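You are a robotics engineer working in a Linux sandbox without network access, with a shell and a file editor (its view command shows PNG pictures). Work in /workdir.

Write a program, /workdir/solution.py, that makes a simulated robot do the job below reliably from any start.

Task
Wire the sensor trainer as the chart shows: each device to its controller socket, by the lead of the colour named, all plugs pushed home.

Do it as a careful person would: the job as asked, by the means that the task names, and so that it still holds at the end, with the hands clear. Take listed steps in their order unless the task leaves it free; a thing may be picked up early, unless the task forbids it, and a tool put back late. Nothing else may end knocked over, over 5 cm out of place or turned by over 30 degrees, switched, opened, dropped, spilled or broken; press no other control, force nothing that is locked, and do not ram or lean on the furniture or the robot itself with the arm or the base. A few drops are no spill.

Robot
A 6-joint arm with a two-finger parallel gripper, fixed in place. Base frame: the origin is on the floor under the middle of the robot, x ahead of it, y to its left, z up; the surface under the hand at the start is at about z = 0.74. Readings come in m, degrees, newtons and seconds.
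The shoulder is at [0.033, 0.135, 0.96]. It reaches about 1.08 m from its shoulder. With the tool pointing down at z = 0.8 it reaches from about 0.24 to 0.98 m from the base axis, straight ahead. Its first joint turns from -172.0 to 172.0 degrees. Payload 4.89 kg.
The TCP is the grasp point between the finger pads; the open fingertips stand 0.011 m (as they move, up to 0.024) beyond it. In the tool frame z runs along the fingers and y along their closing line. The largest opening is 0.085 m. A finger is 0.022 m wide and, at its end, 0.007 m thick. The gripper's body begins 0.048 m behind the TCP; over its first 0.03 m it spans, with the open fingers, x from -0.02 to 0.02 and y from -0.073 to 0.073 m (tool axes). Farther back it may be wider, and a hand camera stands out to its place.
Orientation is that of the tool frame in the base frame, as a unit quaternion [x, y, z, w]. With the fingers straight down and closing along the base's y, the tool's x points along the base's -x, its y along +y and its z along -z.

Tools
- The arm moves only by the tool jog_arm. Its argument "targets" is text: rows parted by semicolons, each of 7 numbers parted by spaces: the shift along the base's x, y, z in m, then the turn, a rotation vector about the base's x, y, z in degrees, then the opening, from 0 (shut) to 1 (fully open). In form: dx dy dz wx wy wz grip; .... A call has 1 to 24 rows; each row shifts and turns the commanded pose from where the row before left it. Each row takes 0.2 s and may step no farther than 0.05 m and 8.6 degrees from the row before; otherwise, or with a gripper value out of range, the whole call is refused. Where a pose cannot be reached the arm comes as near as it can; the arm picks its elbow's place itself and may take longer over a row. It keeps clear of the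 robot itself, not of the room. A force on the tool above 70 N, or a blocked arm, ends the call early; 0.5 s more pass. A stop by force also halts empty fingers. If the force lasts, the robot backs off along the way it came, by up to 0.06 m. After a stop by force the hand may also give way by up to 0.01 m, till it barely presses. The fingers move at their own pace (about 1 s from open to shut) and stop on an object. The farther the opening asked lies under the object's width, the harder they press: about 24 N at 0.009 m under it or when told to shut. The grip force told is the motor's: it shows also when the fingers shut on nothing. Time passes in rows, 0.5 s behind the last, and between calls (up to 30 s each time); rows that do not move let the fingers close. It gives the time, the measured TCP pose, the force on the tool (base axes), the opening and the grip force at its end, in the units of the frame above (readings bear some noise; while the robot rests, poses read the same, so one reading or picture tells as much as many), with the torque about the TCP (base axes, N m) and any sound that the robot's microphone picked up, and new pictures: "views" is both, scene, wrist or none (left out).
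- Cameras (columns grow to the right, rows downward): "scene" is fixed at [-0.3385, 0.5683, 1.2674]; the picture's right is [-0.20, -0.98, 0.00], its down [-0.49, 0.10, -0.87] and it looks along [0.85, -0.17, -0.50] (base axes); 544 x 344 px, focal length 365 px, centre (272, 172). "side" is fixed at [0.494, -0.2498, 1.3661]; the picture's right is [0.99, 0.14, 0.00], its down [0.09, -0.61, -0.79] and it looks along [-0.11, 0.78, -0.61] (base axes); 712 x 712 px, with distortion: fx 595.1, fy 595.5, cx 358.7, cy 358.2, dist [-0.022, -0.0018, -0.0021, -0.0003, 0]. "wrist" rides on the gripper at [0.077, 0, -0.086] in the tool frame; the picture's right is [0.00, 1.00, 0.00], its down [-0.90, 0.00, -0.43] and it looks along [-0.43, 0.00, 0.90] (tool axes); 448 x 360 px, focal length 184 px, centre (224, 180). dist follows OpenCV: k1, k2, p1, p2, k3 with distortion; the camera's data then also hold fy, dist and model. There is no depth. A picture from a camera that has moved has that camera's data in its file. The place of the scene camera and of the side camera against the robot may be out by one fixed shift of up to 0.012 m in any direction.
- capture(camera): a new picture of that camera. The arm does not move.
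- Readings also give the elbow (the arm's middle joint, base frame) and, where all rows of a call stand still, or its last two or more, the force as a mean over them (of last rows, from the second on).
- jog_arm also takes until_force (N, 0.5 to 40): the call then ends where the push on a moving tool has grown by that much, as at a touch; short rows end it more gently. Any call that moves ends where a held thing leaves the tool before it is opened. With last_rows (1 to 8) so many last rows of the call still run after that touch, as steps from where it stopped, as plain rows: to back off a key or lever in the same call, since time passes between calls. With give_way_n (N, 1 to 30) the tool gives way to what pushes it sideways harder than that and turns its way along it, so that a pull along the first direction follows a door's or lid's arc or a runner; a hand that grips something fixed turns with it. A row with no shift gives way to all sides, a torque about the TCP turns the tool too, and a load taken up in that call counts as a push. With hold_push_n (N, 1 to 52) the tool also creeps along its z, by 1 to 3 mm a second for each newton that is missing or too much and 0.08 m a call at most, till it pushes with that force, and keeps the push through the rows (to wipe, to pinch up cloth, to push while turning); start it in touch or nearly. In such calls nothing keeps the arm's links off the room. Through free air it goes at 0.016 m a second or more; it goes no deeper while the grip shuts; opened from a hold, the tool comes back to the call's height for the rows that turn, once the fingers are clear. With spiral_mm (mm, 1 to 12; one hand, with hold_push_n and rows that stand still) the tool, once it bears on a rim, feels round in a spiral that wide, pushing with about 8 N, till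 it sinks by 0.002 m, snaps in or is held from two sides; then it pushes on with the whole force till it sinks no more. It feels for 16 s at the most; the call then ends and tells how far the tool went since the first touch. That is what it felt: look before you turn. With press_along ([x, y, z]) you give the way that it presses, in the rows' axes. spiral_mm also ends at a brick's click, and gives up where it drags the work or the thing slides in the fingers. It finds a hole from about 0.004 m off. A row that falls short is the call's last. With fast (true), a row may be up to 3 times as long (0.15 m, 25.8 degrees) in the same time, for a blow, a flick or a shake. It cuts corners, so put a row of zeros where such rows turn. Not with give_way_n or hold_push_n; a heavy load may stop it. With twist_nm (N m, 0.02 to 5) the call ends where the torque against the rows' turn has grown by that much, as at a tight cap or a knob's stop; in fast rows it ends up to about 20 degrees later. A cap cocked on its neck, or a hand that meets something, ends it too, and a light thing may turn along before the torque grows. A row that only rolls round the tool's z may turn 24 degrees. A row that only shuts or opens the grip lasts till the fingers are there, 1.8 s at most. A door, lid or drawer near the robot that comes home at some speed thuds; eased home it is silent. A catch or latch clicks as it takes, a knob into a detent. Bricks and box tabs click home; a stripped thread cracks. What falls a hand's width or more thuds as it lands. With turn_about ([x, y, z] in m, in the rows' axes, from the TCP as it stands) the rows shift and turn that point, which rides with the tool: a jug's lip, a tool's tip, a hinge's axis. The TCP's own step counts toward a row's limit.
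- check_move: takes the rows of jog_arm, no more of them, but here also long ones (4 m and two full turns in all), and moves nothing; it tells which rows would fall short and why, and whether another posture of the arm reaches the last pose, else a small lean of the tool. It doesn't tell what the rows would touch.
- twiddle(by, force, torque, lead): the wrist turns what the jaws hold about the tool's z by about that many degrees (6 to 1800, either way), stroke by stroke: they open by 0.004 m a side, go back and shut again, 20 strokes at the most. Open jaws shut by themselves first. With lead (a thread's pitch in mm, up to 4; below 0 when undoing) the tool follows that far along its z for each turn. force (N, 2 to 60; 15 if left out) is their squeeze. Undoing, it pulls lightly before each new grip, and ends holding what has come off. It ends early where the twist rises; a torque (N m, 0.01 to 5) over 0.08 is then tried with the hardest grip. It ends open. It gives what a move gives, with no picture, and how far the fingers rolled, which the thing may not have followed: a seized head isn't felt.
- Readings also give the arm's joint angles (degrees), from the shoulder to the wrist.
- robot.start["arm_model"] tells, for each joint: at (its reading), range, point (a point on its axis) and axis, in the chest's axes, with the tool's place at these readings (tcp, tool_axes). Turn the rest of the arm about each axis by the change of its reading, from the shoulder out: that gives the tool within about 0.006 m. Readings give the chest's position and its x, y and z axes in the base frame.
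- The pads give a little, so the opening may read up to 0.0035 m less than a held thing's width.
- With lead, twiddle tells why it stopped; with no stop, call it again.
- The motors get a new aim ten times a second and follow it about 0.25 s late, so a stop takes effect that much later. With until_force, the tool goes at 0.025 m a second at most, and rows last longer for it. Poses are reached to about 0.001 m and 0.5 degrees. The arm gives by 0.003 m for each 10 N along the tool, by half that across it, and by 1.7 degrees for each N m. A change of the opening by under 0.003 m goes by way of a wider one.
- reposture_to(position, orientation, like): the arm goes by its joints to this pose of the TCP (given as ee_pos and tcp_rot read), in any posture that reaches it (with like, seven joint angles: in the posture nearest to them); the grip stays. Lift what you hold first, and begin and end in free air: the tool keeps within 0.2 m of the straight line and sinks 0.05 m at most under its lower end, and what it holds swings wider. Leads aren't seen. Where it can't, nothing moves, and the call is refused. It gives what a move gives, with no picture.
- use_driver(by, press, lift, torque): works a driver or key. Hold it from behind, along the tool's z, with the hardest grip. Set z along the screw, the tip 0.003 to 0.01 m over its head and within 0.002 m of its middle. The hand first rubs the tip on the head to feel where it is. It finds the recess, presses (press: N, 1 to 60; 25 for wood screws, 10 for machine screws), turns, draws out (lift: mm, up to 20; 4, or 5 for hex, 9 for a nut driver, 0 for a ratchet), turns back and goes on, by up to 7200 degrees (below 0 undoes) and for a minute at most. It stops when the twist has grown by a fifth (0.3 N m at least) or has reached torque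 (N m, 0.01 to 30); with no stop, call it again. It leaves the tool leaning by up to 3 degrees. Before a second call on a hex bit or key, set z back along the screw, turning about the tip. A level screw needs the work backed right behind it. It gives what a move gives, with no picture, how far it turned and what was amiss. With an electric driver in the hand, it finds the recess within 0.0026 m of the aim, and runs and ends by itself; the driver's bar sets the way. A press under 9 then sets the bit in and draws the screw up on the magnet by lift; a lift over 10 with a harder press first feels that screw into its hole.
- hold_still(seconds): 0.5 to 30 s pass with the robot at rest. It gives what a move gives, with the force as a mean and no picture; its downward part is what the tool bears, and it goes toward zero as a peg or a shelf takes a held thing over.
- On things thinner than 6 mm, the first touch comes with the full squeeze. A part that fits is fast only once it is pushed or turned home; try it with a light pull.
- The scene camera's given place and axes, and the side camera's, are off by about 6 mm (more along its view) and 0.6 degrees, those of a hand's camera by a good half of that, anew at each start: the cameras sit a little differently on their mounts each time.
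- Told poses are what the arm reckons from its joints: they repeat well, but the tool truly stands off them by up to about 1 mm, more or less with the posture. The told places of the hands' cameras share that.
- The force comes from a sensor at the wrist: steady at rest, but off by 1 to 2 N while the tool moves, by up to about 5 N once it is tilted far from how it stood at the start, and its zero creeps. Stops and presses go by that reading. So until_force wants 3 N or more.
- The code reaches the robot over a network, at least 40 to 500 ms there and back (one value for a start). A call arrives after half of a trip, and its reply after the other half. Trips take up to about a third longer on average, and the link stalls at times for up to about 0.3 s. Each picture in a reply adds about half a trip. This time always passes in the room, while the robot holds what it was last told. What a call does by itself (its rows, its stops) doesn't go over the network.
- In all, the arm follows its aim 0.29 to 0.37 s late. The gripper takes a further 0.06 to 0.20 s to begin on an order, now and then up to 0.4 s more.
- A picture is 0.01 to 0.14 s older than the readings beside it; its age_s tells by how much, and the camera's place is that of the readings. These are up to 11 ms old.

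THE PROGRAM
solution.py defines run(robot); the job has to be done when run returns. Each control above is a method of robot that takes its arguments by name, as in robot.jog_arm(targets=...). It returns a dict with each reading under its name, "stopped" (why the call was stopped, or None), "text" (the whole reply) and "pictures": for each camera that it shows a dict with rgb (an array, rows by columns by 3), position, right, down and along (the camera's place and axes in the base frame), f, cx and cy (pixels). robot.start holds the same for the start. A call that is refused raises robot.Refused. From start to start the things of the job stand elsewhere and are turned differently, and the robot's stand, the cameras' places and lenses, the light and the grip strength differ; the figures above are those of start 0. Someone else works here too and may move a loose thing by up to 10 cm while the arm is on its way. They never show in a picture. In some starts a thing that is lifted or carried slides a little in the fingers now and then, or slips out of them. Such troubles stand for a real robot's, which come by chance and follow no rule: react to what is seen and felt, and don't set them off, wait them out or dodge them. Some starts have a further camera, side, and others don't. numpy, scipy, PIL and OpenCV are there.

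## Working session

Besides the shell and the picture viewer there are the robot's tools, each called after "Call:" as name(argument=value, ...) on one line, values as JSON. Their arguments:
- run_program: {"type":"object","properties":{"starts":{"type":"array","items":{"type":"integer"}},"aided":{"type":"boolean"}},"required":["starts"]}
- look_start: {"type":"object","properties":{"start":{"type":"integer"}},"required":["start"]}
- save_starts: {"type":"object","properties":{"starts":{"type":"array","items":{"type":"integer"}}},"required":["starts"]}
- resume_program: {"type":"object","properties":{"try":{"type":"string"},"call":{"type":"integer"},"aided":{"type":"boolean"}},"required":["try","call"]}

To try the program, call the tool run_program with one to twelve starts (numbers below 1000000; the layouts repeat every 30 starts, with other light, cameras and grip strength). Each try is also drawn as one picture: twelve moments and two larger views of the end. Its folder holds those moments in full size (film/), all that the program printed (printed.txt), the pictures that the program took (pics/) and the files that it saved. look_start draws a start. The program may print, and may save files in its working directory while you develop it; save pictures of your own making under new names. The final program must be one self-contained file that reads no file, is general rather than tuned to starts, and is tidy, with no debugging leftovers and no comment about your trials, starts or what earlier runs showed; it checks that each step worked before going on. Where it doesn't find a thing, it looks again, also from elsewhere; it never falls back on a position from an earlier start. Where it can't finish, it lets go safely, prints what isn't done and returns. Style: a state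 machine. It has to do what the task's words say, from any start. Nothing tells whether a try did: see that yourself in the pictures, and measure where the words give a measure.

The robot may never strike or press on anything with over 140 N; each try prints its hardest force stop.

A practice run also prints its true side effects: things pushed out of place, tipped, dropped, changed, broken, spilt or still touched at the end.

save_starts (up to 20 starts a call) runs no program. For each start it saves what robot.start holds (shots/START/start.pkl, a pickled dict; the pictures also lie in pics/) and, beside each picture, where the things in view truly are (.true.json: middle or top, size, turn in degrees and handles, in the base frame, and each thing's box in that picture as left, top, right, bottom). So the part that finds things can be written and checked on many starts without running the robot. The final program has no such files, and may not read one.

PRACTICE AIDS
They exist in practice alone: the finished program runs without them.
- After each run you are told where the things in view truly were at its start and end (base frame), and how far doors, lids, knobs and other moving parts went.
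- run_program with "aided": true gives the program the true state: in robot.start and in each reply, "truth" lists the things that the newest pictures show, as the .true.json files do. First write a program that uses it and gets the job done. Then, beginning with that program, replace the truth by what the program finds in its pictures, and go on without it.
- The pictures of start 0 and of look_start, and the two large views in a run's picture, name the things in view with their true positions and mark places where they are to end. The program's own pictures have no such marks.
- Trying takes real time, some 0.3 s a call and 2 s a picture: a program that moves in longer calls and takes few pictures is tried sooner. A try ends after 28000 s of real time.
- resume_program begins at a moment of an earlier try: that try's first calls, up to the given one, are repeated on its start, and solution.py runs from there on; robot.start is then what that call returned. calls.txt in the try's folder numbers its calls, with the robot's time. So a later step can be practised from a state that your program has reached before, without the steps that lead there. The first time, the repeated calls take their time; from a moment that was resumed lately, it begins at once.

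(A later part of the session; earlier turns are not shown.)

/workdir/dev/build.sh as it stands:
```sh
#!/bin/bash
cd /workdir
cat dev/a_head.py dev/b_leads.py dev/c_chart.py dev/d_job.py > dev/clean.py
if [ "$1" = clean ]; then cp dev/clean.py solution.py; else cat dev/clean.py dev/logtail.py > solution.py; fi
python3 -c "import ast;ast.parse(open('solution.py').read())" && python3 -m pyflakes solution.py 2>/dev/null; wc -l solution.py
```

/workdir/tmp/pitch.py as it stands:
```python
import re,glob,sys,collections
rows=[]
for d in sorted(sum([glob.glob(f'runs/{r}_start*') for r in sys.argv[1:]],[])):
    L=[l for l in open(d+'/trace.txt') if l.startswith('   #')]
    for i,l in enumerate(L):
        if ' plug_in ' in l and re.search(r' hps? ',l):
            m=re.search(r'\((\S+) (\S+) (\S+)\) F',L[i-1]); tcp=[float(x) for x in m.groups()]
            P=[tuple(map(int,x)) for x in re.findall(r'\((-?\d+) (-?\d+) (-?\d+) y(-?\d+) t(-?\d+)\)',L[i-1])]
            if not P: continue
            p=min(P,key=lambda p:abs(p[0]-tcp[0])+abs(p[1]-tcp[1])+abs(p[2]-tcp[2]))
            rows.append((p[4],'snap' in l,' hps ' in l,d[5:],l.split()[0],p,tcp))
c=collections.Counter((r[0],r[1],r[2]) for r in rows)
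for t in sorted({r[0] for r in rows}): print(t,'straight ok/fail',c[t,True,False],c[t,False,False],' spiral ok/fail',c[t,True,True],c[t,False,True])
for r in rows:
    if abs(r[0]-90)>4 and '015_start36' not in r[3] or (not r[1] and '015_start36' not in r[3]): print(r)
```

```bash
cd /workdir; cat runs/017_start*/trace.txt | grep -vE "^   #|seated |errand|^Chart|^Lifting|is in " | sed -E 's/(yellow|green|blue|red|white)/X/; s/at \[.*//; s/[0-9.]+( None)?$//' | sort | uniq -c | sort -rn; grep -c "CHAOS half" runs/017_start*/trace.txt | tr '\n' ' '; grep -h -B3 -A1 "last push" runs/017_start*/trace.txt | cut -c1-150; python3 tmp/pitch.py 017 | head -30 | grep straight; dev/build.sh clean; sed -n '/^@dataclass\nclass Errand/,$p' solution.py | head -1; awk '/^class Errand/{f=1} f' solution.py | sed -n 1,215p
```

```text
     28 The X plug slipped out of the fingers
     28 CHAOS drop 
     22 CHAOS pitched 
     16 CHAOS ungraspable
     13 The X plug could not be gripped
     12 All leads are wiX as the chart shows
      8 Unplugging the X lead to lay it out anew
      6 Drawing the X lead into the open by its cable
      2 The X plug is not where it seemed to be, or out of reach
      1 The X plug has come out of IN 
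runs/017_start36/trace.txt:2 runs/017_start43/trace.txt:1 runs/017_start44/trace.txt:1 runs/017_start45/trace.txt:2 runs/017_start46/trace.txt:1 runs/017_start47/trace.txt:2 runs/017_start48/trace.txt:0 runs/017_start49/trace.txt:2 runs/017_start54/trace.txt:1 runs/017_start55/trace.txt:2 runs/017_start56/trace.txt:2 runs/017_start58/trace.txt:1 69 straight ok/fail 0 2  spiral ok/fail 0 0
70 straight ok/fail 0 1  spiral ok/fail 0 0
72 straight ok/fail 0 2  spiral ok/fail 0 1
73 straight ok/fail 0 0  spiral ok/fail 0 1
74 straight ok/fail 0 0  spiral ok/fail 0 1
75 straight ok/fail 0 3  spiral ok/fail 0 4
76 straight ok/fail 0 5  spiral ok/fail 0 5
77 straight ok/fail 0 1  spiral ok/fail 0 0
78 straight ok/fail 0 1  spiral ok/fail 0 1
79 straight ok/fail 0 1  spiral ok/fail 0 3
80 straight ok/fail 0 1  spiral ok/fail 0 1
81 straight ok/fail 0 4  spiral ok/fail 0 1
82 straight ok/fail 0 1  spiral ok/fail 0 4
83 straight ok/fail 0 4  spiral ok/fail 0 2
84 straight ok/fail 1 0  spiral ok/fail 0 1
85 straight ok/fail 3 1  spiral ok/fail 0 0
86 straight ok/fail 1 0  spiral ok/fail 0 0
87 straight ok/fail 4 1  spiral ok/fail 1 0
88 straight ok/fail 13 0  spiral ok/fail 1 0
89 straight ok/fail 21 0  spiral ok/fail 0 0
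90 straight ok/fail 65 1  spiral ok/fail 1 0
91 straight ok/fail 9 0  spiral ok/fail 0 0
92 straight ok/fail 5 0  spiral ok/fail 0 0
93 straight ok/fail 3 1  spiral ok/fail 1 0
1307 solution.py
class Errand:
    """What is to be done with one plug."""
    plug: Plug
    socket: str                 # the socket that it goes into, or None
    rest_spot: tuple = None     # (right, deep) where it is laid down if it goes into no socket
    mate_spot: tuple = None     # where the lead's other plug is to lie, if the whole lead is lifted
    tilt: float = PLUGGING_TILT
    drop: float = 0.0           # from the TCP down to the plug's axis while it is held

    def pin_on_tool(self, lean):
        """The pin's tip in the tool frame, if the plug was gripped with its nose down by `lean`."""
        ahead, down = grip_setback(self.tilt) + PIN_REACH, self.drop + 0.00013 * lean
        return np.array([ahead, 0.0, -down]) @ tool_axes(0.0, self.tilt)


class Job:
    """The state machine. Each state is a method that returns the next one, or None at the end."""

    MOST_ERRANDS = 50
    SNAG_FORCE, PLUGGING_FORCE = 6.0, 16.0
    LEANS, MOST_PLUGGING_TILT = (0.0, 10.0, 19.0), 40.0
    CHART_VIEWS = ((0.0, -0.13, 0.25), (0.0, -0.07, 0.27), (-0.1, -0.1, 0.26), (0.1, -0.1, 0.26), (0.0, -0.2, 0.3))

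    def __init__(self, robot):
        self.robot = robot
        self.arm = Arm(robot)
        self.trainer = self.survey = self.errand = None
        self.mount = np.zeros(6)
        self.chart = {}             # colour: its two sockets
        self.seated = {}            # socket: colour
        self.unsure = False         # whether the sockets need looking at
        self.to_press = set()       # sockets whose plugs get a last push, in case later work has shifted them
        self.mishaps = []           # each plug that gave trouble, where it lay then
        self.times_parked = Counter()
        self.tries = Counter()

    def run(self):
        state = self.find_trainer
        while state is not None:
            try:
                state = state()
            except self.robot.Refused as refusal:
                print("Refused:", refusal)
                self.arm.catch_up()
                state = None if state == self.give_up else self.give_up

    # Helpers

    def again(self, what, limit):
        """Counts one more try at something; False once the limit is used up."""
        self.tries[what] += 1
        return self.tries[what] <= limit

    def camera_pose(self, right, deep, high, turn=0.0, tilt=0.0):
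        """The hand's pose that puts its camera at this place."""
        yaw = self.trainer.yaw + turn
        return self.trainer.point(right, deep, high) - tool_axes(yaw, tilt) @ CAMERA_ON_TOOL, yaw, tilt

    def lead_view(self, *poses):
        return LeadView(self.arm.picture(*poses), self.mount, self.trainer)

    def raised(self, place, high=TRAVEL_HEIGHT):
        """The place, lifted to at least this height above the bench."""
        return place + UP * max(self.trainer.bench + high - place[2], 0.0)

    def let_go(self):
        self.arm.move(opening=GRASP_OPENING, rest=1)
        self.arm.move(self.arm.place + UP * 0.04, self.raised(self.arm.place))

    def mishap(self, what):
        print(f"The {self.errand.plug.colour} plug {what}.")
        self.mishaps.append(self.errand.plug)

    def can_take(self, plug):
        """Whether a loose plug is in reach, lies under no seated one and hasn't given trouble here twice."""
        right, deep, _ = self.trainer.local(plug.place)
        covered = deep > -0.06 and any(abs(right - SOCKETS[name]) < 0.02 for name in self.seated)
        return not covered and grasp_tilt(plug, self.trainer) is not None and plug.count_in(self.mishaps) < 2

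    def forget_mishaps(self, colour):
        self.mishaps = [plug for plug in self.mishaps if plug.colour != colour]

    def spot_by(self, colour, socket):
        """A clear spot in front of one of a lead's sockets, on its own side of the other, and how poor it is."""
        own, other = (SOCKETS[name] for name in sorted(self.chart[colour], key=lambda name: name != socket))
        side = np.sign(own - other)
        return self.survey.clear_spot(colour, own, -0.10, sorted((other + side * 0.05, other + side * 0.28)))

    def wiring_errand(self, plug):
        """Lift the lead by this plug and lay the other one down by the socket that has more room."""
        near, far = sorted(self.chart[plug.colour], key=lambda name: self.spot_by(plug.colour, name)[1])
        return Errand(plug, far, self.spot_by(plug.colour, far)[0], self.spot_by(plug.colour, near)[0])

    def parking_errand(self, plug, lane):
        """Lift the lead by this plug and lay it down in a narrow loop, out of the way."""
        self.times_parked[plug.colour] += 1
        spots = [self.survey.clear_spot(plug.colour, lane + side * 0.03, -0.07,
                                        sorted((lane + side * 0.02, lane + side * 0.05)))[0]
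                 for side in ((-1, 1) if lane < 0 else (1, -1))]
        return Errand(plug, None, *spots)

    def plug_at(self, socket):
        place = self.trainer.point(SOCKETS[socket], SEATED_DEEP, SOCKET_HEIGHT)
        return Plug(self.seated[socket], place, self.trainer.yaw, 1.0)

    def grip_seated(self, plug):
        """Close the fingers on a plug that stands in its socket; True if they hold it."""
        arm = self.arm
        low = grasp_place(plug, PLUGGING_TILT) + UP * 0.001
        arm.move((self.raised(low), self.trainer.yaw, PLUGGING_TILT), low + UP * 0.035, opening=GRASP_OPENING)
        if arm.move(low, step=0.005, until_force=5):
            arm.move(opening=0.0, rest=1)
        return arm.holds_plug_alone

    def push_in(self, **search):
        self.arm.move(rest=16, hold_push_n=self.PLUGGING_FORCE, press_along=self.trainer.inward.tolist(), **search)

    # States: getting to know the place

    def find_trainer(self):
        """A rough place from the fixed camera, or failing that from a look around with the hand's camera."""
        first = not self.tries["find trainer"]
        if not self.again("find trainer", 4):
            return self.give_up
        start = self.robot.start
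        self.arm.move(self.arm.place + UP * max(start["ee_pos"][2] - self.arm.place[2], 0.0))
        picture = (start if first else self.robot.capture(camera="scene"))["pictures"]["scene"]
        self.trainer, score = search_trainer(View(picture), BENCH_GUESS)
        if score < 0.5 or not first:
            for yaw in (-50.0, 0.0, 50.0):
                place = heading(yaw) * 0.45 + UP * start["ee_pos"][2]
                trainer, match = search_trainer(View(self.arm.picture((place, yaw, 25.0))), BENCH_GUESS)
                if match > score:
                    self.trainer, score = trainer, match
        return self.measure_trainer if score > 0.45 else self.find_trainer

    def measure_trainer(self):
        """The exact place, and the hand camera's mount, from the sockets seen from four sides."""
        back = 0.03 * (self.tries["find trainer"] - 1)
        picture = self.arm.picture(self.camera_pose(-0.03, -0.23 - back, 0.27 + back, tilt=30))
        trainer = align_with_holes(View(picture), search_trainer(View(picture), BENCH_GUESS)[0])
        sightings = [(picture, find_sockets(View(picture), trainer))]
        if len(sightings[0][1]) < 7:
            return self.find_trainer
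        self.trainer, self.mount, misfit = fit_trainer(sightings, trainer)
        for pose in ((-0.16, -0.14, 0.17, -30, 30), (0.10, -0.14, 0.17, 30, 30), (0.0, -0.12, 0.24, 0, 0)):
            picture = self.arm.picture(self.camera_pose(*pose))
            found = find_sockets(View(picture, self.mount), self.trainer)
            if found:
                sightings.append((picture, found))
                self.trainer, self.mount, misfit = fit_trainer(sightings, self.trainer)
        if sum(len(found) for _, found in sightings) < 20 or misfit > 0.5:
            return self.find_trainer
        return self.read_chart

    def read_chart(self):
        """Read the chart, from one place after another until it is clear."""
        for place in self.CHART_VIEWS:
            view = View(self.arm.picture(self.camera_pose(*place, tilt=55)), self.mount)
            self.chart = Chart(view, self.trainer).read()
            if self.chart:
                for colour, (device, terminal) in self.chart.items():
                    print(f"Chart: {device} to {terminal} by the {colour} lead.")
                return self.look_over_bench
        return self.give_up

    def look_over_bench(self):
        """Map the leads; after a look that missed a plug, from other places."""
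        if self.unsure or len(self.seated) == 2 * len(self.chart):
            return self.inspect_sockets
        shift = (0.0, 0.05, -0.05, 0.09)[self.tries["missing plug"] % 4]
        rights = [-0.33 + shift, -0.06 + shift, 0.21 + shift]
        if self.trainer.local(self.arm.place)[0] > rights[1]:
            rights.reverse()
        self.arm.opening = GRASP_OPENING
        views = [self.lead_view(self.camera_pose(right, -0.165 - abs(shift) / 2, 0.32 + abs(shift) / 2, tilt=-5))
                 for right in rights]
        self.survey = Survey(views, self.trainer, self.seated)
        return self.choose_errand

    def choose_errand(self):
        """Finish a lead that is half wired; else lift the lead that the planner names."""
        if not self.again("errand", self.MOST_ERRANDS):
            return self.give_up
        for colour, sockets in self.chart.items():
            if sum(name in self.seated for name in sockets) == 1:
                return self.choose_for_half_wired(colour, *sorted(sockets, key=lambda name: name in self.seated))
        planner = Planner(self.survey, self.chart, self.seated, self.mishaps, self.times_parked)
        if not planner.leads:
            return self.choose_for_hidden
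        plug, goal = planner.next_move()
        if not self.can_take(plug):
            self.errand = Errand(plug, None)
            return self.pull_free
        self.errand = self.wiring_errand(plug) if goal == Planner.WIRED else self.parking_errand(plug, goal)
        print(f"Lifting the {plug.colour} lead to {self.errand.socket or 'lay it aside'}.")
        return self.pick_up

    def choose_for_half_wired(self, colour, empty, filled):
        """Take the loose plug; if it is not to be had, start the lead afresh from its seated one."""
        for plug in self.survey.loose[colour]:
            if self.can_take(plug):
                self.errand = Errand(plug, empty, self.spot_by(colour, empty)[0])
                return self.pick_up
        if self.again(("loose plug", colour), 1):
            self.tries["missing plug"] += 1
            self.unsure = True
            return self.look_over_bench
        del self.tries["loose plug", colour]
        self.forget_mishaps(colour)
        self.errand = self.wiring_errand(self.plug_at(filled))
        print(f"Unplugging the {colour} lead to lay it out anew.")
        return self.unplug

    def choose_for_hidden(self):
```

Call:
run_program(starts=[600,1231,2402,3603,4804,6005,7206,8407,9608,10809,12010,13211], aided=false)

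```text
start 600: the program ran to its end; ended at 737 s after 298 calls; force stops 0; side effects: none; picture: runs/018_start600/film.png
truly, at the start (base frame, m): yellow lead middle [0.391, 0.345, 0.743]; yellow plug middle [0.431, 0.462, 0.747], turned -35.0 degrees; yellow plug middle [0.487, 0.422, 0.747], turned -35.0 degrees; green lead middle [0.101, 0.566, 0.743]; green plug middle [0.206, 0.629, 0.747], turned -75.0 degrees; green plug middle [0.224, 0.564, 0.747], turned -75.0 degrees; blue lead middle [0.486, 0.284, 0.743]; blue plug middle [0.545, 0.393, 0.747], turned -44.0 degrees; blue plug middle [0.593, 0.345, 0.747], turned -45.0 degrees; red lead middle [0.316, 0.538, 0.743]; red plug middle [0.366, 0.651, 0.747], turned -40.0 degrees; red plug middle [0.418, 0.607, 0.747], turned -40.0 degrees; white lead middle [0.526, 0.144, 0.743]; white plug middle [0.535, 0.266, 0.747], turned -20.0 degrees; white plug middle [0.598, 0.243, 0.747], turned -20.0 degrees
truly, at the end (base frame, m): yellow lead middle [0.319, 0.575, 0.767]; yellow plug middle [0.314, 0.725, 0.79], turned -45.0 degrees; yellow plug middle [0.474, 0.565, 0.79], turned -46.0 degrees; green lead middle [0.375, 0.526, 0.766]; green plug middle [0.358, 0.681, 0.79], turned -45.0 degrees; green plug middle [0.534, 0.505, 0.79], turned -46.0 degrees; blue lead middle [0.329, 0.565, 0.77]; blue plug middle [0.402, 0.637, 0.79], turned -45.0 degrees; blue plug middle [0.445, 0.595, 0.79], turned -45.0 degrees; red lead middle [0.56, 0.332, 0.771]; red plug middle [0.709, 0.33, 0.79], turned -45.0 degrees; red plug middle [0.563, 0.476, 0.79], turned 136.0 degrees; white lead middle [0.554, 0.335, 0.773]; white plug middle [0.665, 0.374, 0.79], turned -45.0 degrees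; white plug middle [0.623, 0.416, 0.79], turned -45.0 degrees; red tape gun middle [0.067, 0.836, 0.769], turned 55.0 degrees
Chart: LIGHT SENSOR to IN 2 by the yellow lead.
Chart: START BUTTON to IN 4 by the green lead.
Chart: METAL SENSOR to IN 1 by the blue lead.
Chart: SIGNAL LAMP to OUT 1 by the red lead.
Chart: BUZZER to OUT 3 by the white lead.
Lifting the white lead to lay it aside.
Lifting the yellow lead to lay it aside.
Lifting the red lead to lay it aside.
Lifting the blue lead to IN 1.
The blue plug is in IN 1.
The blue plug is in METAL SENSOR.
Lifting the white lead to BUZZER.
The white plug is in BUZZER.
The white plug is in OUT 3.
Lifting the red lead to SIGNAL LAMP.
The red plug is in SIGNAL LAMP.
The red plug is in OUT 1.
Lifting the green lead to START BUTTON.
The green plug is in START BUTTON.
The green plug is in IN 4.
Lifting the yellow lead to IN 2.
The yellow plug is in IN 2.
The yellow plug is in LIGHT SENSOR.
All leads are wired as the chart shows.

start 1231: the program ran to its end; ended at 687 s after 264 calls; force stops 0; side effects: none; picture: runs/018_start1231/film.png
truly, at the start (base frame, m): yellow lead middle [0.455, -0.397, 0.743]; yellow plug middle [0.544, -0.483, 0.747], turned -150.0 degrees; yellow plug middle [0.484, -0.517, 0.747], turned -150.0 degrees; green lead middle [0.673, -0.136, 0.743]; green plug middle [0.729, -0.245, 0.747], turned -169.0 degrees; green plug middle [0.663, -0.259, 0.747], turned -169.0 degrees; blue lead middle [0.241, -0.509, 0.743]; blue plug middle [0.364, -0.518, 0.747], turned -111.0 degrees; blue plug middle [0.34, -0.582, 0.747], turned -110.0 degrees; red lead middle [0.376, -0.284, 0.743]; red plug middle [0.467, -0.367, 0.747], turned -148.0 degrees; red plug middle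 [0.409, -0.403, 0.747], turned -149.0 degrees; white lead middle [0.176, -0.532, 0.745]; white plug middle [0.276, -0.601, 0.747], turned -136.0 degrees; white plug middle [0.227, -0.644, 0.747], turned -142.0 degrees
truly, at the end (base frame, m): yellow lead middle [0.569, -0.337, 0.777]; yellow plug middle [0.565, -0.474, 0.79], turned 45.0 degrees; yellow plug middle [0.725, -0.314, 0.79], turned -135.0 degrees; green lead middle [0.529, -0.373, 0.768]; green plug middle [0.681, -0.358, 0.79], turned -135.0 degrees; green plug middle [0.505, -0.534, 0.79], turned -135.0 degrees; blue lead middle [0.535, -0.35, 0.768]; blue plug middle [0.595, -0.445, 0.79], turned -135.0 degrees; blue plug middle [0.637, -0.402, 0.79], turned -136.0 degrees; red lead middle [0.329, -0.561, 0.767]; red plug middle [0.476, -0.563, 0.79], turned -135.0 degrees; red plug middle [0.33, -0.709, 0.79], turned -136.0 degrees; white lead middle [0.327, -0.57, 0.765]; white plug middle [0.374, -0.665, 0.79], turned -135.0 degrees; white plug middle [0.416, -0.623, 0.79], turned -135.0 degrees; red tape gun middle [0.836, -0.067, 0.769], turned -35.0 degrees
Chart: LIGHT SENSOR to IN 2 by the yellow lead.
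Chart: START BUTTON to IN 4 by the green lead.
Chart: METAL SENSOR to IN 1 by the blue lead.
Chart: SIGNAL LAMP to OUT 1 by the red lead.
Chart: BUZZER to OUT 3 by the white lead.
Lifting the green lead to lay it aside.
Lifting the blue lead to IN 1.
The blue plug is in IN 1.
The blue plug is in METAL SENSOR.
Lifting the white lead to BUZZER.
The white plug is in BUZZER.
The white plug is in OUT 3.
Lifting the red lead to SIGNAL LAMP.
The red plug is in SIGNAL LAMP.
The red plug is in OUT 1.
Lifting the yellow lead to LIGHT SENSOR.
The yellow plug is in LIGHT SENSOR.
The yellow plug is in IN 2.
Lifting the green lead to START BUTTON.
The green plug is in START BUTTON.
The green plug is in IN 4.
All leads are wired as the chart shows.

start 2402: the program ran to its end; ended at 732 s after 279 calls; force stops 0; side effects: none; picture: runs/018_start2402/film.png
truly, at the start (base frame, m): yellow lead middle [0.7, 0.006, 0.743]; yellow plug middle [0.822, -0.003, 0.747], turned -111.0 degrees; yellow plug middle [0.798, -0.067, 0.747], turned -111.0 degrees; green lead middle [0.625, 0.243, 0.743]; green plug middle [0.739, 0.29, 0.747], turned -84.0 degrees; green plug middle [0.747, 0.222, 0.747], turned -84.0 degrees; blue lead middle [0.579, -0.057, 0.743]; blue plug middle [0.702, -0.045, 0.747], turned -100.0 degrees; blue plug middle [0.69, -0.112, 0.747], turned -100.0 degrees; red lead middle [0.678, 0.124, 0.743]; red plug middle [0.8, 0.14, 0.747], turned -99.0 degrees; red plug middle [0.79, 0.073, 0.747], turned -99.0 degrees; white lead middle [0.703, -0.338, 0.743]; white plug middle [0.824, -0.315, 0.747], turned -95.0 degrees; white plug middle [0.818, -0.383, 0.747], turned -95.0 degrees
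truly, at the end (base frame, m): yellow lead middle [0.738, 0.133, 0.776]; yellow plug middle [0.835, 0.014, 0.79], turned -90.0 degrees; yellow plug middle [0.835, 0.24, 0.79], turned 91.0 degrees; green lead middle [0.735, 0.056, 0.771]; green plug middle [0.835, 0.178, 0.79], turned -90.0 degrees; green plug middle [0.835, -0.069, 0.79], turned -91.0 degrees; blue lead middle [0.72, 0.083, 0.764]; blue plug middle [0.835, 0.116, 0.79], turned -90.0 degrees; blue plug middle [0.835, 0.057, 0.79], turned -91.0 degrees; red lead middle [0.728, -0.215, 0.77]; red plug middle [0.835, -0.112, 0.79], turned -90.0 degrees; red plug middle [0.835, -0.317, 0.79], turned -91.0 degrees; white lead middle [0.72, -0.228, 0.765]; white plug middle [0.835, -0.196, 0.79], turned -90.0 degrees; white plug middle [0.835, -0.256, 0.79], turned -90.0 degrees; red tape gun middle [0.739, 0.494, 0.769], turned 10.0 degrees
Chart: LIGHT SENSOR to IN 2 by the yellow lead.
Chart: START BUTTON to IN 4 by the green lead.
Chart: METAL SENSOR to IN 1 by the blue lead.
Chart: SIGNAL LAMP to OUT 1 by the red lead.
Chart: BUZZER to OUT 3 by the white lead.
Lifting the white lead to BUZZER.
The white plug is in BUZZER.
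The white plug is in OUT 3.
Lifting the yellow lead to lay it aside.
Lifting the blue lead to lay it aside.
Lifting the red lead to SIGNAL LAMP.
The red plug is in SIGNAL LAMP.
The red plug is in OUT 1.
Lifting the blue lead to IN 1.
The blue plug is in IN 1.
The blue plug is in METAL SENSOR.
Lifting the green lead to START BUTTON.
The green plug is in START BUTTON.
The green plug is in IN 4.
Lifting the yellow lead to IN 2.
The yellow plug is in IN 2.
The yellow plug is in LIGHT SENSOR.
All leads are wired as the chart shows.

start 3603: the program ran to its end; ended at 752 s after 282 calls; force stops 0; side effects: none; picture: runs/018_start3603/film.png
truly, at the start (base frame, m): yellow lead middle [0.583, -0.137, 0.745]; yellow plug middle [0.697, -0.1, 0.747], turned -85.0 degrees; yellow plug middle [0.702, -0.168, 0.747], turned -85.0 degrees; green lead middle [0.577, 0.233, 0.743]; green plug middle [0.699, 0.247, 0.747], turned -100.0 degrees; green plug middle [0.687, 0.18, 0.747], turned -100.0 degrees; blue lead middle [0.53, -0.033, 0.743]; blue plug middle [0.652, -0.049, 0.747], turned -113.0 degrees; blue plug middle [0.626, -0.111, 0.747], turned -113.0 degrees; red lead middle [0.579, 0.063, 0.743]; red plug middle [0.694, 0.107, 0.747], turned -85.0 degrees; red plug middle [0.7, 0.039, 0.747], turned -85.0 degrees; white lead middle [0.498, -0.173, 0.743]; white plug middle [0.621, -0.163, 0.747], turned -101.0 degrees; white plug middle [0.607, -0.23, 0.747], turned -101.0 degrees
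truly, at the end (base frame, m): yellow lead middle [0.637, 0.136, 0.778]; yellow plug middle [0.735, 0.014, 0.79], turned -90.0 degrees; yellow plug middle [0.735, 0.24, 0.79], turned 91.0 degrees; green lead middle [0.636, 0.056, 0.77]; green plug middle [0.735, 0.178, 0.79], turned -90.0 degrees; green plug middle [0.735, -0.07, 0.79], turned -90.0 degrees; blue lead middle [0.627, 0.079, 0.765]; blue plug middle [0.735, 0.056, 0.79], turned -90.0 degrees; blue plug middle [0.735, 0.116, 0.79], turned -90.0 degrees; red lead middle [0.635, -0.209, 0.774]; red plug middle [0.735, -0.318, 0.79], turned -90.0 degrees; red plug middle [0.735, -0.112, 0.79], turned 90.0 degrees; white lead middle [0.62, -0.23, 0.766]; white plug middle [0.735, -0.196, 0.79], turned -90.0 degrees; white plug middle [0.735, -0.256, 0.79], turned -90.0 degrees; wiring chart middle [0.973, 0.056, 0.873], turned -98.0 degrees
Chart: LIGHT SENSOR to IN 2 by the yellow lead.
Chart: START BUTTON to IN 4 by the green lead.
Chart: METAL SENSOR to IN 1 by the blue lead.
Chart: SIGNAL LAMP to OUT 1 by the red lead.
Chart: BUZZER to OUT 3 by the white lead.
Lifting the yellow lead to lay it aside.
Lifting the red lead to lay it aside.
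Lifting the blue lead to IN 1.
The blue plug is in IN 1.
The blue plug is in METAL SENSOR.
Lifting the green lead to START BUTTON.
The green plug is in START BUTTON.
The green plug is in IN 4.
Lifting the white lead to BUZZER.
The white plug is in BUZZER.
The white plug is in OUT 3.
Lifting the yellow lead to IN 2.
The yellow plug is in IN 2.
The yellow plug is in LIGHT SENSOR.
Lifting the red lead to SIGNAL LAMP.
The red plug is in SIGNAL LAMP.
The red plug is in OUT 1.
All leads are wired as the chart shows.

start 4804: the program ran to its end; ended at 748 s after 279 calls; force stops 0; side effects: none; picture: runs/018_start4804/film.png
truly, at the start (base frame, m): yellow lead middle [0.594, -0.097, 0.743]; yellow plug middle [0.717, -0.099, 0.747], turned -107.0 degrees; yellow plug middle [0.697, -0.164, 0.747], turned -107.0 degrees; green lead middle [0.492, 0.093, 0.743]; green plug middle [0.61, 0.131, 0.747], turned -88.0 degrees; green plug middle [0.612, 0.063, 0.747], turned -88.0 degrees; blue lead middle [0.589, -0.235, 0.743]; blue plug middle [0.711, -0.251, 0.747], turned -114.0 degrees; blue plug middle [0.684, -0.314, 0.747], turned -114.0 degrees; red lead middle [0.575, -0.001, 0.743]; red plug middle [0.681, 0.061, 0.747], turned -75.0 degrees; red plug middle [0.699, -0.005, 0.747], turned -75.0 degrees; white lead middle [0.483, -0.406, 0.743]; white plug middle [0.59, -0.346, 0.747], turned -77.0 degrees; white plug middle [0.606, -0.412, 0.747], turned -77.0 degrees; red tape gun middle [0.639, 0.394, 0.769], turned 10.0 degrees
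truly, at the end (base frame, m): yellow lead middle [0.637, 0.032, 0.773]; yellow plug middle [0.735, -0.086, 0.79], turned -90.0 degrees; yellow plug middle [0.735, 0.14, 0.79], turned 91.0 degrees; green lead middle [0.635, -0.046, 0.77]; green plug middle [0.735, 0.078, 0.79], turned -90.0 degrees; green plug middle [0.735, -0.17, 0.79], turned -90.0 degrees; blue lead middle [0.627, -0.01, 0.764]; blue plug middle [0.735, -0.044, 0.79], turned -89.0 degrees; blue plug middle [0.735, 0.016, 0.79], turned -90.0 degrees; red lead middle [0.628, -0.316, 0.77]; red plug middle [0.735, -0.212, 0.79], turned -89.0 degrees; red plug middle [0.735, -0.418, 0.79], turned -89.0 degrees; white lead middle [0.62, -0.33, 0.765]; white plug middle [0.735, -0.296, 0.79], turned -90.0 degrees; white plug middle [0.735, -0.356, 0.79], turned -89.0 degrees; red tape gun middle [0.639, 0.394, 0.769], turned 10.0 degrees
Chart: LIGHT SENSOR to IN 2 by the yellow lead.
Chart: START BUTTON to IN 4 by the green lead.
Chart: METAL SENSOR to IN 1 by the blue lead.
Chart: SIGNAL LAMP to OUT 1 by the red lead.
Chart: BUZZER to OUT 3 by the white lead.
Lifting the yellow lead to lay it aside.
Lifting the blue lead to lay it aside.
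Lifting the white lead to BUZZER.
The white plug is in BUZZER.
The white plug is in OUT 3.
Lifting the red lead to SIGNAL LAMP.
The red plug is in SIGNAL LAMP.
The red plug is in OUT 1.
Lifting the blue lead to METAL SENSOR.
The blue plug is in METAL SENSOR.
The blue plug is in IN 1.
Lifting the green lead to START BUTTON.
The green plug is in START BUTTON.
The green plug is in IN 4.
Lifting the yellow lead to IN 2.
The yellow plug is in IN 2.
The yellow plug is in LIGHT SENSOR.
All leads are wired as the chart shows.

start 6005: the program ran to its end; ended at 788 s after 285 calls; force stops 0; side effects: none; picture: runs/018_start6005/film.png
truly, at the start (base frame, m): yellow lead middle [0.62, -0.003, 0.743]; yellow plug middle [0.738, -0.017, 0.747], turned -112.0 degrees; yellow plug middle [0.726, -0.063, 0.747], turned -105.0 degrees; green lead middle [0.639, 0.23, 0.743]; green plug middle [0.762, 0.24, 0.747], turned -101.0 degrees; green plug middle [0.748, 0.173, 0.747], turned -101.0 degrees; blue lead middle [0.699, -0.118, 0.743]; blue plug middle [0.816, -0.154, 0.747], turned -123.0 degrees; blue plug middle [0.78, -0.211, 0.747], turned -123.0 degrees; red lead middle [0.694, -0.003, 0.745]; red plug middle [0.805, 0.045, 0.747], turned -84.0 degrees; red plug middle [0.818, -0.024, 0.747], turned -86.0 degrees; white lead middle [0.721, -0.386, 0.743]; white plug middle [0.821, -0.314, 0.747], turned -70.0 degrees; white plug middle [0.844, -0.378, 0.747], turned -70.0 degrees
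truly, at the end (base frame, m): yellow lead middle [0.729, 0.126, 0.781]; yellow plug middle [0.835, 0.24, 0.79], turned -90.0 degrees; yellow plug middle [0.835, 0.014, 0.79], turned -91.0 degrees; green lead middle [0.733, 0.05, 0.785]; green plug middle [0.835, 0.178, 0.79], turned -90.0 degrees; green plug middle [0.835, -0.07, 0.79], turned -90.0 degrees; blue lead middle [0.734, 0.061, 0.77]; blue plug middle [0.835, 0.116, 0.79], turned -90.0 degrees; blue plug middle [0.835, 0.056, 0.79], turned -90.0 degrees; red lead middle [0.728, -0.215, 0.769]; red plug middle [0.835, -0.112, 0.79], turned -89.0 degrees; red plug middle [0.835, -0.318, 0.79], turned -90.0 degrees; white lead middle [0.728, -0.233, 0.764]; white plug middle [0.835, -0.256, 0.79], turned -90.0 degrees; white plug middle [0.835, -0.196, 0.79], turned -90.0 degrees; red tape gun middle [0.739, 0.494, 0.769], turned 10.0 degrees
Chart: LIGHT SENSOR to IN 2 by the yellow lead.
Chart: START BUTTON to IN 4 by the green lead.
Chart: METAL SENSOR to IN 1 by the blue lead.
Chart: SIGNAL LAMP to OUT 1 by the red lead.
Chart: BUZZER to OUT 3 by the white lead.
Lifting the red lead to lay it aside.
Lifting the blue lead to IN 1.
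The blue plug is in IN 1.
The blue plug is in METAL SENSOR.
Lifting the yellow lead to lay it aside.
Lifting the green lead to START BUTTON.
The green plug is in START BUTTON.
The green plug is in IN 4.
Lifting the yellow lead to IN 2.
The yellow plug is in IN 2.
The yellow plug is in LIGHT SENSOR.
Lifting the white lead to BUZZER.
The white plug is in BUZZER.
The white plug is in OUT 3.
Lifting the red lead to SIGNAL LAMP.
The red plug is in SIGNAL LAMP.
The red plug is in OUT 1.
All leads are wired as the chart shows.

start 7206: the program ran to its end; ended at 751 s after 317 calls; force stops 0; side effects: none; picture: runs/018_start7206/film.png
truly, at the start (base frame, m): yellow lead middle [0.502, -0.063, 0.743]; yellow plug middle [0.618, -0.104, 0.747], turned -125.0 degrees; yellow plug middle [0.578, -0.159, 0.747], turned -124.0 degrees; green lead middle [0.495, 0.062, 0.744]; green plug middle [0.572, 0.158, 0.747], turned -54.0 degrees; green plug middle [0.611, 0.103, 0.747], turned -54.0 degrees; blue lead middle [0.542, -0.24, 0.743]; blue plug middle [0.664, -0.224, 0.747], turned -98.0 degrees; blue plug middle [0.654, -0.291, 0.747], turned -98.0 degrees; red lead middle [0.451, -0.007, 0.745]; red plug middle [0.572, 0.018, 0.748], turned -93.0 degrees; red plug middle [0.567, -0.048, 0.747], turned -97.0 degrees; white lead middle [0.452, -0.268, 0.744]; white plug middle [0.574, -0.262, 0.747], turned -104.0 degrees; white plug middle [0.56, -0.328, 0.747], turned -103.0 degrees; wiring chart middle [0.906, -0.183, 0.873], turned -84.0 degrees
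truly, at the end (base frame, m): yellow lead middle [0.581, 0.03, 0.772]; yellow plug middle [0.685, 0.14, 0.79], turned -90.0 degrees; yellow plug middle [0.684, -0.086, 0.791], turned -91.0 degrees; green lead middle [0.588, -0.051, 0.783]; green plug middle [0.685, -0.17, 0.79], turned 89.0 degrees; green plug middle [0.685, 0.078, 0.791], turned -91.0 degrees; blue lead middle [0.577, -0.019, 0.765]; blue plug middle [0.685, -0.044, 0.79], turned -91.0 degrees; blue plug middle [0.685, 0.016, 0.79], turned -90.0 degrees; red lead middle [0.581, -0.31, 0.772]; red plug middle [0.685, -0.418, 0.791], turned -91.0 degrees; red plug middle [0.685, -0.212, 0.79], turned 90.0 degrees; white lead middle [0.57, -0.332, 0.767]; white plug middle [0.685, -0.296, 0.79], turned -90.0 degrees; white plug middle [0.685, -0.356, 0.79], turned -90.0 degrees; red tape gun middle [0.589, 0.394, 0.769], turned 10.0 degrees
Chart: LIGHT SENSOR to IN 2 by the yellow lead.
Chart: START BUTTON to IN 4 by the green lead.
Chart: METAL SENSOR to IN 1 by the blue lead.
Chart: SIGNAL LAMP to OUT 1 by the red lead.
Chart: BUZZER to OUT 3 by the white lead.
Lifting the red lead to lay it aside.
Lifting the green lead to lay it aside.
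Lifting the yellow lead to lay it aside.
Lifting the white lead to lay it aside.
Lifting the blue lead to IN 1.
The blue plug is in IN 1.
The blue plug is in METAL SENSOR.
Lifting the white lead to BUZZER.
The white plug is in BUZZER.
The white plug is in OUT 3.
Lifting the yellow lead to LIGHT SENSOR.
The yellow plug is in LIGHT SENSOR.
The yellow plug is in IN 2.
Lifting the green lead to START BUTTON.
The green plug is in START BUTTON.
The green plug is in IN 4.
Lifting the red lead to SIGNAL LAMP.
The red plug is in SIGNAL LAMP.
The red plug is in OUT 1.
All leads are wired as the chart shows.

start 8407: the program ran to its end; ended at 657 s after 262 calls; force stops 0; side effects: none; picture: runs/018_start8407/film.png
truly, at the start (base frame, m): yellow lead middle [0.392, -0.424, 0.745]; yellow plug middle [0.506, -0.454, 0.747], turned -116.0 degrees; yellow plug middle [0.476, -0.515, 0.747], turned -116.0 degrees; green lead middle [0.509, -0.194, 0.743]; green plug middle [0.63, -0.216, 0.747], turned -116.0 degrees; green plug middle [0.6, -0.277, 0.747], turned -116.0 degrees; blue lead middle [0.292, -0.453, 0.743]; blue plug middle [0.392, -0.524, 0.747], turned -141.0 degrees; blue plug middle [0.34, -0.567, 0.747], turned -141.0 degrees; red lead middle [0.358, -0.287, 0.742]; red plug middle [0.461, -0.354, 0.747], turned -139.0 degrees; red plug middle [0.41, -0.398, 0.747], turned -139.0 degrees; white lead middle [0.204, -0.523, 0.743]; white plug middle [0.292, -0.609, 0.747], turned -150.0 degrees; white plug middle [0.233, -0.643, 0.747], turned -150.0 degrees
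truly, at the end (base frame, m): yellow lead middle [0.573, -0.32, 0.769]; yellow plug middle [0.724, -0.315, 0.79], turned -135.0 degrees; yellow plug middle [0.565, -0.474, 0.79], turned -135.0 degrees; green lead middle [0.524, -0.375, 0.77]; green plug middle [0.681, -0.358, 0.79], turned -136.0 degrees; green plug middle [0.505, -0.534, 0.79], turned -135.0 degrees; blue lead middle [0.539, -0.348, 0.765]; blue plug middle [0.594, -0.445, 0.79], turned -135.0 degrees; blue plug middle [0.637, -0.402, 0.79], turned -135.0 degrees; red lead middle [0.334, -0.56, 0.774]; red plug middle [0.33, -0.709, 0.79], turned -135.0 degrees; red plug middle [0.475, -0.563, 0.79], turned 47.0 degrees; white lead middle [0.311, -0.565, 0.766]; white plug middle [0.416, -0.623, 0.79], turned -135.0 degrees; white plug middle [0.374, -0.665, 0.79], turned -135.0 degrees; red tape gun middle [0.836, -0.067, 0.769], turned -35.0 degrees
Chart: LIGHT SENSOR to IN 2 by the yellow lead.
Chart: START BUTTON to IN 4 by the green lead.
Chart: METAL SENSOR to IN 1 by the blue lead.
Chart: SIGNAL LAMP to OUT 1 by the red lead.
Chart: BUZZER to OUT 3 by the white lead.
Lifting the blue lead to IN 1.
The blue plug is in IN 1.
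The blue plug is in METAL SENSOR.
Lifting the white lead to BUZZER.
The white plug is in BUZZER.
The white plug is in OUT 3.
Lifting the yellow lead to lay it aside.
Lifting the red lead to SIGNAL LAMP.
The red plug is in SIGNAL LAMP.
The red plug is in OUT 1.
Lifting the green lead to START BUTTON.
The green plug is in START BUTTON.
The green plug is in IN 4.
Lifting the yellow lead to IN 2.
The yellow plug is in IN 2.
The yellow plug is in LIGHT SENSOR.
All leads are wired as the chart shows.

start 9608: the program ran to its end; ended at 838 s after 280 calls; force stops 0; side effects: none; picture: runs/018_start9608/film.png
truly, at the start (base frame, m): yellow lead middle [0.576, -0.124, 0.743]; yellow plug middle [0.697, -0.102, 0.747], turned -96.0 degrees; yellow plug middle [0.69, -0.169, 0.747], turned -96.0 degrees; green lead middle [0.485, 0.153, 0.743]; green plug middle [0.608, 0.161, 0.747], turned -102.0 degrees; green plug middle [0.593, 0.095, 0.747], turned -102.0 degrees; blue lead middle [0.549, -0.254, 0.743]; blue plug middle [0.673, -0.257, 0.747], turned -108.0 degrees; blue plug middle [0.652, -0.322, 0.747], turned -108.0 degrees; red lead middle [0.584, -0.023, 0.743]; red plug middle [0.69, 0.039, 0.747], turned -76.0 degrees; red plug middle [0.707, -0.027, 0.747], turned -76.0 degrees; white lead middle [0.571, -0.355, 0.743]; white plug middle [0.693, -0.369, 0.747], turned -112.0 degrees; white plug middle [0.668, -0.432, 0.747], turned -112.0 degrees
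truly, at the end (base frame, m): yellow lead middle [0.631, 0.027, 0.77]; yellow plug middle [0.735, 0.14, 0.79], turned -90.0 degrees; yellow plug middle [0.735, -0.086, 0.79], turned -90.0 degrees; green lead middle [0.635, -0.044, 0.77]; green plug middle [0.735, 0.078, 0.79], turned -90.0 degrees; green plug middle [0.735, -0.17, 0.79], turned -90.0 degrees; blue lead middle [0.62, -0.016, 0.764]; blue plug middle [0.735, 0.016, 0.79], turned -90.0 degrees; blue plug middle [0.735, -0.044, 0.79], turned -90.0 degrees; red lead middle [0.636, -0.309, 0.776]; red plug middle [0.735, -0.418, 0.79], turned -90.0 degrees; red plug middle [0.735, -0.212, 0.79], turned 90.0 degrees; white lead middle [0.62, -0.329, 0.765]; white plug middle [0.735, -0.296, 0.79], turned -90.0 degrees; white plug middle [0.735, -0.356, 0.79], turned -90.0 degrees; wiring chart middle [0.954, -0.079, 0.873], turned -87.0 degrees
Chart: LIGHT SENSOR to IN 2 by the yellow lead.
Chart: START BUTTON to IN 4 by the green lead.
Chart: METAL SENSOR to IN 1 by the blue lead.
Chart: SIGNAL LAMP to OUT 1 by the red lead.
Chart: BUZZER to OUT 3 by the white lead.
Lifting the yellow lead to lay it aside.
Lifting the red lead to lay it aside.
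Lifting the blue lead to IN 1.
The blue plug is in IN 1.
The blue plug is in METAL SENSOR.
Lifting the white lead to BUZZER.
The white plug is in BUZZER.
The white plug is in OUT 3.
Lifting the red lead to SIGNAL LAMP.
The red plug is in SIGNAL LAMP.
The red plug is in OUT 1.
Lifting the green lead to START BUTTON.
The green plug is in START BUTTON.
The green plug is in IN 4.
Lifting the yellow lead to IN 2.
The yellow plug is in IN 2.
The yellow plug is in LIGHT SENSOR.
All leads are wired as the chart shows.

start 10809: the program ran to its end; ended at 718 s after 279 calls; force stops 0; side effects: none; picture: runs/018_start10809/film.png
truly, at the start (base frame, m): yellow lead middle [0.548, -0.176, 0.743]; yellow plug middle [0.642, -0.096, 0.747], turned -66.0 degrees; yellow plug middle [0.67, -0.158, 0.747], turned -66.0 degrees; green lead middle [0.508, 0.138, 0.743]; green plug middle [0.631, 0.144, 0.747], turned -103.0 degrees; green plug middle [0.615, 0.078, 0.747], turned -103.0 degrees; blue lead middle [0.578, -0.27, 0.744]; blue plug middle [0.688, -0.209, 0.747], turned -77.0 degrees; blue plug middle [0.698, -0.277, 0.747], turned -75.0 degrees; red lead middle [0.578, 0.029, 0.743]; red plug middle [0.696, 0.07, 0.747], turned -90.0 degrees; red plug middle [0.696, 0.002, 0.747], turned -90.0 degrees; white lead middle [0.574, -0.354, 0.744]; white plug middle [0.693, -0.39, 0.747], turned -121.0 degrees; white plug middle [0.654, -0.446, 0.747], turned -124.0 degrees; red tape gun middle [0.639, 0.394, 0.769], turned 10.0 degrees
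truly, at the end (base frame, m): yellow lead middle [0.632, 0.03, 0.767]; yellow plug middle [0.735, 0.14, 0.79], turned -90.0 degrees; yellow plug middle [0.735, -0.086, 0.79], turned -91.0 degrees; green lead middle [0.637, -0.044, 0.765]; green plug middle [0.735, 0.078, 0.79], turned -90.0 degrees; green plug middle [0.735, -0.17, 0.79], turned -91.0 degrees; blue lead middle [0.632, 0.015, 0.769]; blue plug middle [0.735, 0.016, 0.79], turned -90.0 degrees; blue plug middle [0.735, -0.044, 0.79], turned -90.0 degrees; red lead middle [0.636, -0.309, 0.773]; red plug middle [0.735, -0.418, 0.79], turned -90.0 degrees; red plug middle [0.735, -0.212, 0.79], turned 91.0 degrees; white lead middle [0.62, -0.329, 0.766]; white plug middle [0.735, -0.296, 0.79], turned -90.0 degrees; white plug middle [0.735, -0.356, 0.79], turned -90.0 degrees; red tape gun middle [0.639, 0.394, 0.769], turned 10.0 degrees
Chart: LIGHT SENSOR to IN 2 by the yellow lead.
Chart: START BUTTON to IN 4 by the green lead.
Chart: METAL SENSOR to IN 1 by the blue lead.
Chart: SIGNAL LAMP to OUT 1 by the red lead.
Chart: BUZZER to OUT 3 by the white lead.
Lifting the yellow lead to lay it aside.
Lifting the red lead to lay it aside.
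Lifting the blue lead to IN 1.
The blue plug is in IN 1.
The blue plug is in METAL SENSOR.
Lifting the white lead to BUZZER.
The white plug is in BUZZER.
The white plug is in OUT 3.
Lifting the red lead to SIGNAL LAMP.
The red plug is in SIGNAL LAMP.
The red plug is in OUT 1.
Lifting the green lead to START BUTTON.
The green plug is in START BUTTON.
The green plug is in IN 4.
Lifting the yellow lead to IN 2.
The yellow plug is in IN 2.
The yellow plug is in LIGHT SENSOR.
All leads are wired as the chart shows.

start 12010: the program ran to its end; ended at 708 s after 279 calls; force stops 0; side effects: none; picture: runs/018_start12010/film.png
truly, at the start (base frame, m): yellow lead middle [0.618, -0.049, 0.744]; yellow plug middle [0.739, -0.076, 0.747], turned -117.0 degrees; yellow plug middle [0.704, -0.135, 0.747], turned -121.0 degrees; green lead middle [0.587, 0.198, 0.743]; green plug middle [0.71, 0.187, 0.747], turned -111.0 degrees; green plug middle [0.685, 0.124, 0.747], turned -111.0 degrees; blue lead middle [0.629, -0.248, 0.743]; blue plug middle [0.736, -0.188, 0.747], turned -77.0 degrees; blue plug middle [0.752, -0.254, 0.747], turned -77.0 degrees; red lead middle [0.619, 0.019, 0.744]; red plug middle [0.743, 0.048, 0.747], turned -91.0 degrees; red plug middle [0.731, -0.009, 0.747], turned -85.0 degrees; white lead middle [0.633, -0.386, 0.743]; white plug middle [0.744, -0.334, 0.747], turned -81.0 degrees; white plug middle [0.755, -0.401, 0.747], turned -81.0 degrees
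truly, at the end (base frame, m): yellow lead middle [0.681, 0.076, 0.771]; yellow plug middle [0.785, 0.19, 0.79], turned -90.0 degrees; yellow plug middle [0.785, -0.036, 0.79], turned -90.0 degrees; green lead middle [0.685, 0.005, 0.771]; green plug middle [0.785, 0.128, 0.79], turned -90.0 degrees; green plug middle [0.785, -0.12, 0.79], turned -90.0 degrees; blue lead middle [0.67, 0.04, 0.765]; blue plug middle [0.785, 0.066, 0.79], turned -90.0 degrees; blue plug middle [0.785, 0.006, 0.79], turned -90.0 degrees; red lead middle [0.679, -0.264, 0.766]; red plug middle [0.785, -0.162, 0.79], turned -89.0 degrees; red plug middle [0.785, -0.368, 0.79], turned -90.0 degrees; white lead middle [0.684, -0.271, 0.767]; white plug middle [0.785, -0.306, 0.79], turned -90.0 degrees; white plug middle [0.785, -0.246, 0.79], turned -90.0 degrees; red tape gun middle [0.689, 0.444, 0.769], turned 10.0 degrees
Chart: LIGHT SENSOR to IN 2 by the yellow lead.
Chart: START BUTTON to IN 4 by the green lead.
Chart: METAL SENSOR to IN 1 by the blue lead.
Chart: SIGNAL LAMP to OUT 1 by the red lead.
Chart: BUZZER to OUT 3 by the white lead.
Lifting the yellow lead to lay it aside.
Lifting the red lead to lay it aside.
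Lifting the blue lead to METAL SENSOR.
The blue plug is in METAL SENSOR.
The blue plug is in IN 1.
Lifting the white lead to BUZZER.
The white plug is in BUZZER.
The white plug is in OUT 3.
Lifting the red lead to SIGNAL LAMP.
The red plug is in SIGNAL LAMP.
The red plug is in OUT 1.
Lifting the green lead to START BUTTON.
The green plug is in START BUTTON.
The green plug is in IN 4.
Lifting the yellow lead to IN 2.
The yellow plug is in IN 2.
The yellow plug is in LIGHT SENSOR.
All leads are wired as the chart shows.

start 13211: the program ran to its end; ended at 782 s after 282 calls; force stops 0; side effects: none; picture: runs/018_start13211/film.png
truly, at the start (base frame, m): yellow lead middle [0.669, -0.077, 0.743]; yellow plug middle [0.792, -0.073, 0.747], turned -104.0 degrees; yellow plug middle [0.775, -0.139, 0.747], turned -104.0 degrees; green lead middle [0.66, 0.227, 0.743]; green plug middle [0.782, 0.208, 0.747], turned -115.0 degrees; green plug middle [0.753, 0.146, 0.747], turned -115.0 degrees; blue lead middle [0.596, -0.232, 0.743]; blue plug middle [0.702, -0.171, 0.747], turned -75.0 degrees; blue plug middle [0.72, -0.235, 0.747], turned -79.0 degrees; red lead middle [0.642, 0.081, 0.743]; red plug middle [0.764, 0.095, 0.747], turned -99.0 degrees; red plug middle [0.753, 0.028, 0.747], turned -99.0 degrees; white lead middle [0.674, -0.297, 0.743]; white plug middle [0.788, -0.251, 0.747], turned -85.0 degrees; white plug middle [0.794, -0.319, 0.747], turned -85.0 degrees
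truly, at the end (base frame, m): yellow lead middle [0.741, 0.065, 0.776]; yellow plug middle [0.835, -0.036, 0.79], turned 90.0 degrees; yellow plug middle [0.835, 0.19, 0.79], turned -90.0 degrees; green lead middle [0.736, 0.01, 0.772]; green plug middle [0.835, 0.128, 0.79], turned -90.0 degrees; green plug middle [0.835, -0.12, 0.79], turned -90.0 degrees; blue lead middle [0.726, 0.031, 0.766]; blue plug middle [0.835, 0.006, 0.79], turned -90.0 degrees; blue plug middle [0.835, 0.066, 0.79], turned -90.0 degrees; red lead middle [0.735, -0.259, 0.774]; red plug middle [0.835, -0.368, 0.79], turned -90.0 degrees; red plug middle [0.835, -0.162, 0.79], turned 90.0 degrees; white lead middle [0.72, -0.28, 0.767]; white plug middle [0.835, -0.246, 0.79], turned -90.0 degrees; white plug middle [0.835, -0.306, 0.79], turned -90.0 degrees; red tape gun middle [0.739, 0.444, 0.769], turned 10.0 degrees
Chart: LIGHT SENSOR to IN 2 by the yellow lead.
Chart: START BUTTON to IN 4 by the green lead.
Chart: METAL SENSOR to IN 1 by the blue lead.
Chart: SIGNAL LAMP to OUT 1 by the red lead.
Chart: BUZZER to OUT 3 by the white lead.
Lifting the red lead to lay it aside.
Lifting the blue lead to IN 1.
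The blue plug is in IN 1.
The blue plug is in METAL SENSOR.
Lifting the green lead to lay it aside.
Lifting the yellow lead to LIGHT SENSOR.
The yellow plug is in LIGHT SENSOR.
The yellow plug is in IN 2.
Lifting the green lead to START BUTTON.
The green plug is in START BUTTON.
The green plug is in IN 4.
Lifting the white lead to BUZZER.
The white plug is in BUZZER.
The white plug is in OUT 3.
Lifting the red lead to SIGNAL LAMP.
The red plug is in SIGNAL LAMP.
The red plug is in OUT 1.
All leads are wired as the chart shows.
```

```bash
cd /workdir && wc -l solution.py && md5sum solution.py && ls runs | tail -15
```

```text
1307 solution.py
148bcfd64c3ccf726a56ce72500639fb  solution.py
017_start55
017_start56
017_start58
018_start10809
018_start12010
018_start1231
018_start13211
018_start2402
018_start3603
018_start4804
018_start600
018_start6005
018_start7206
018_start8407
018_start9608
```

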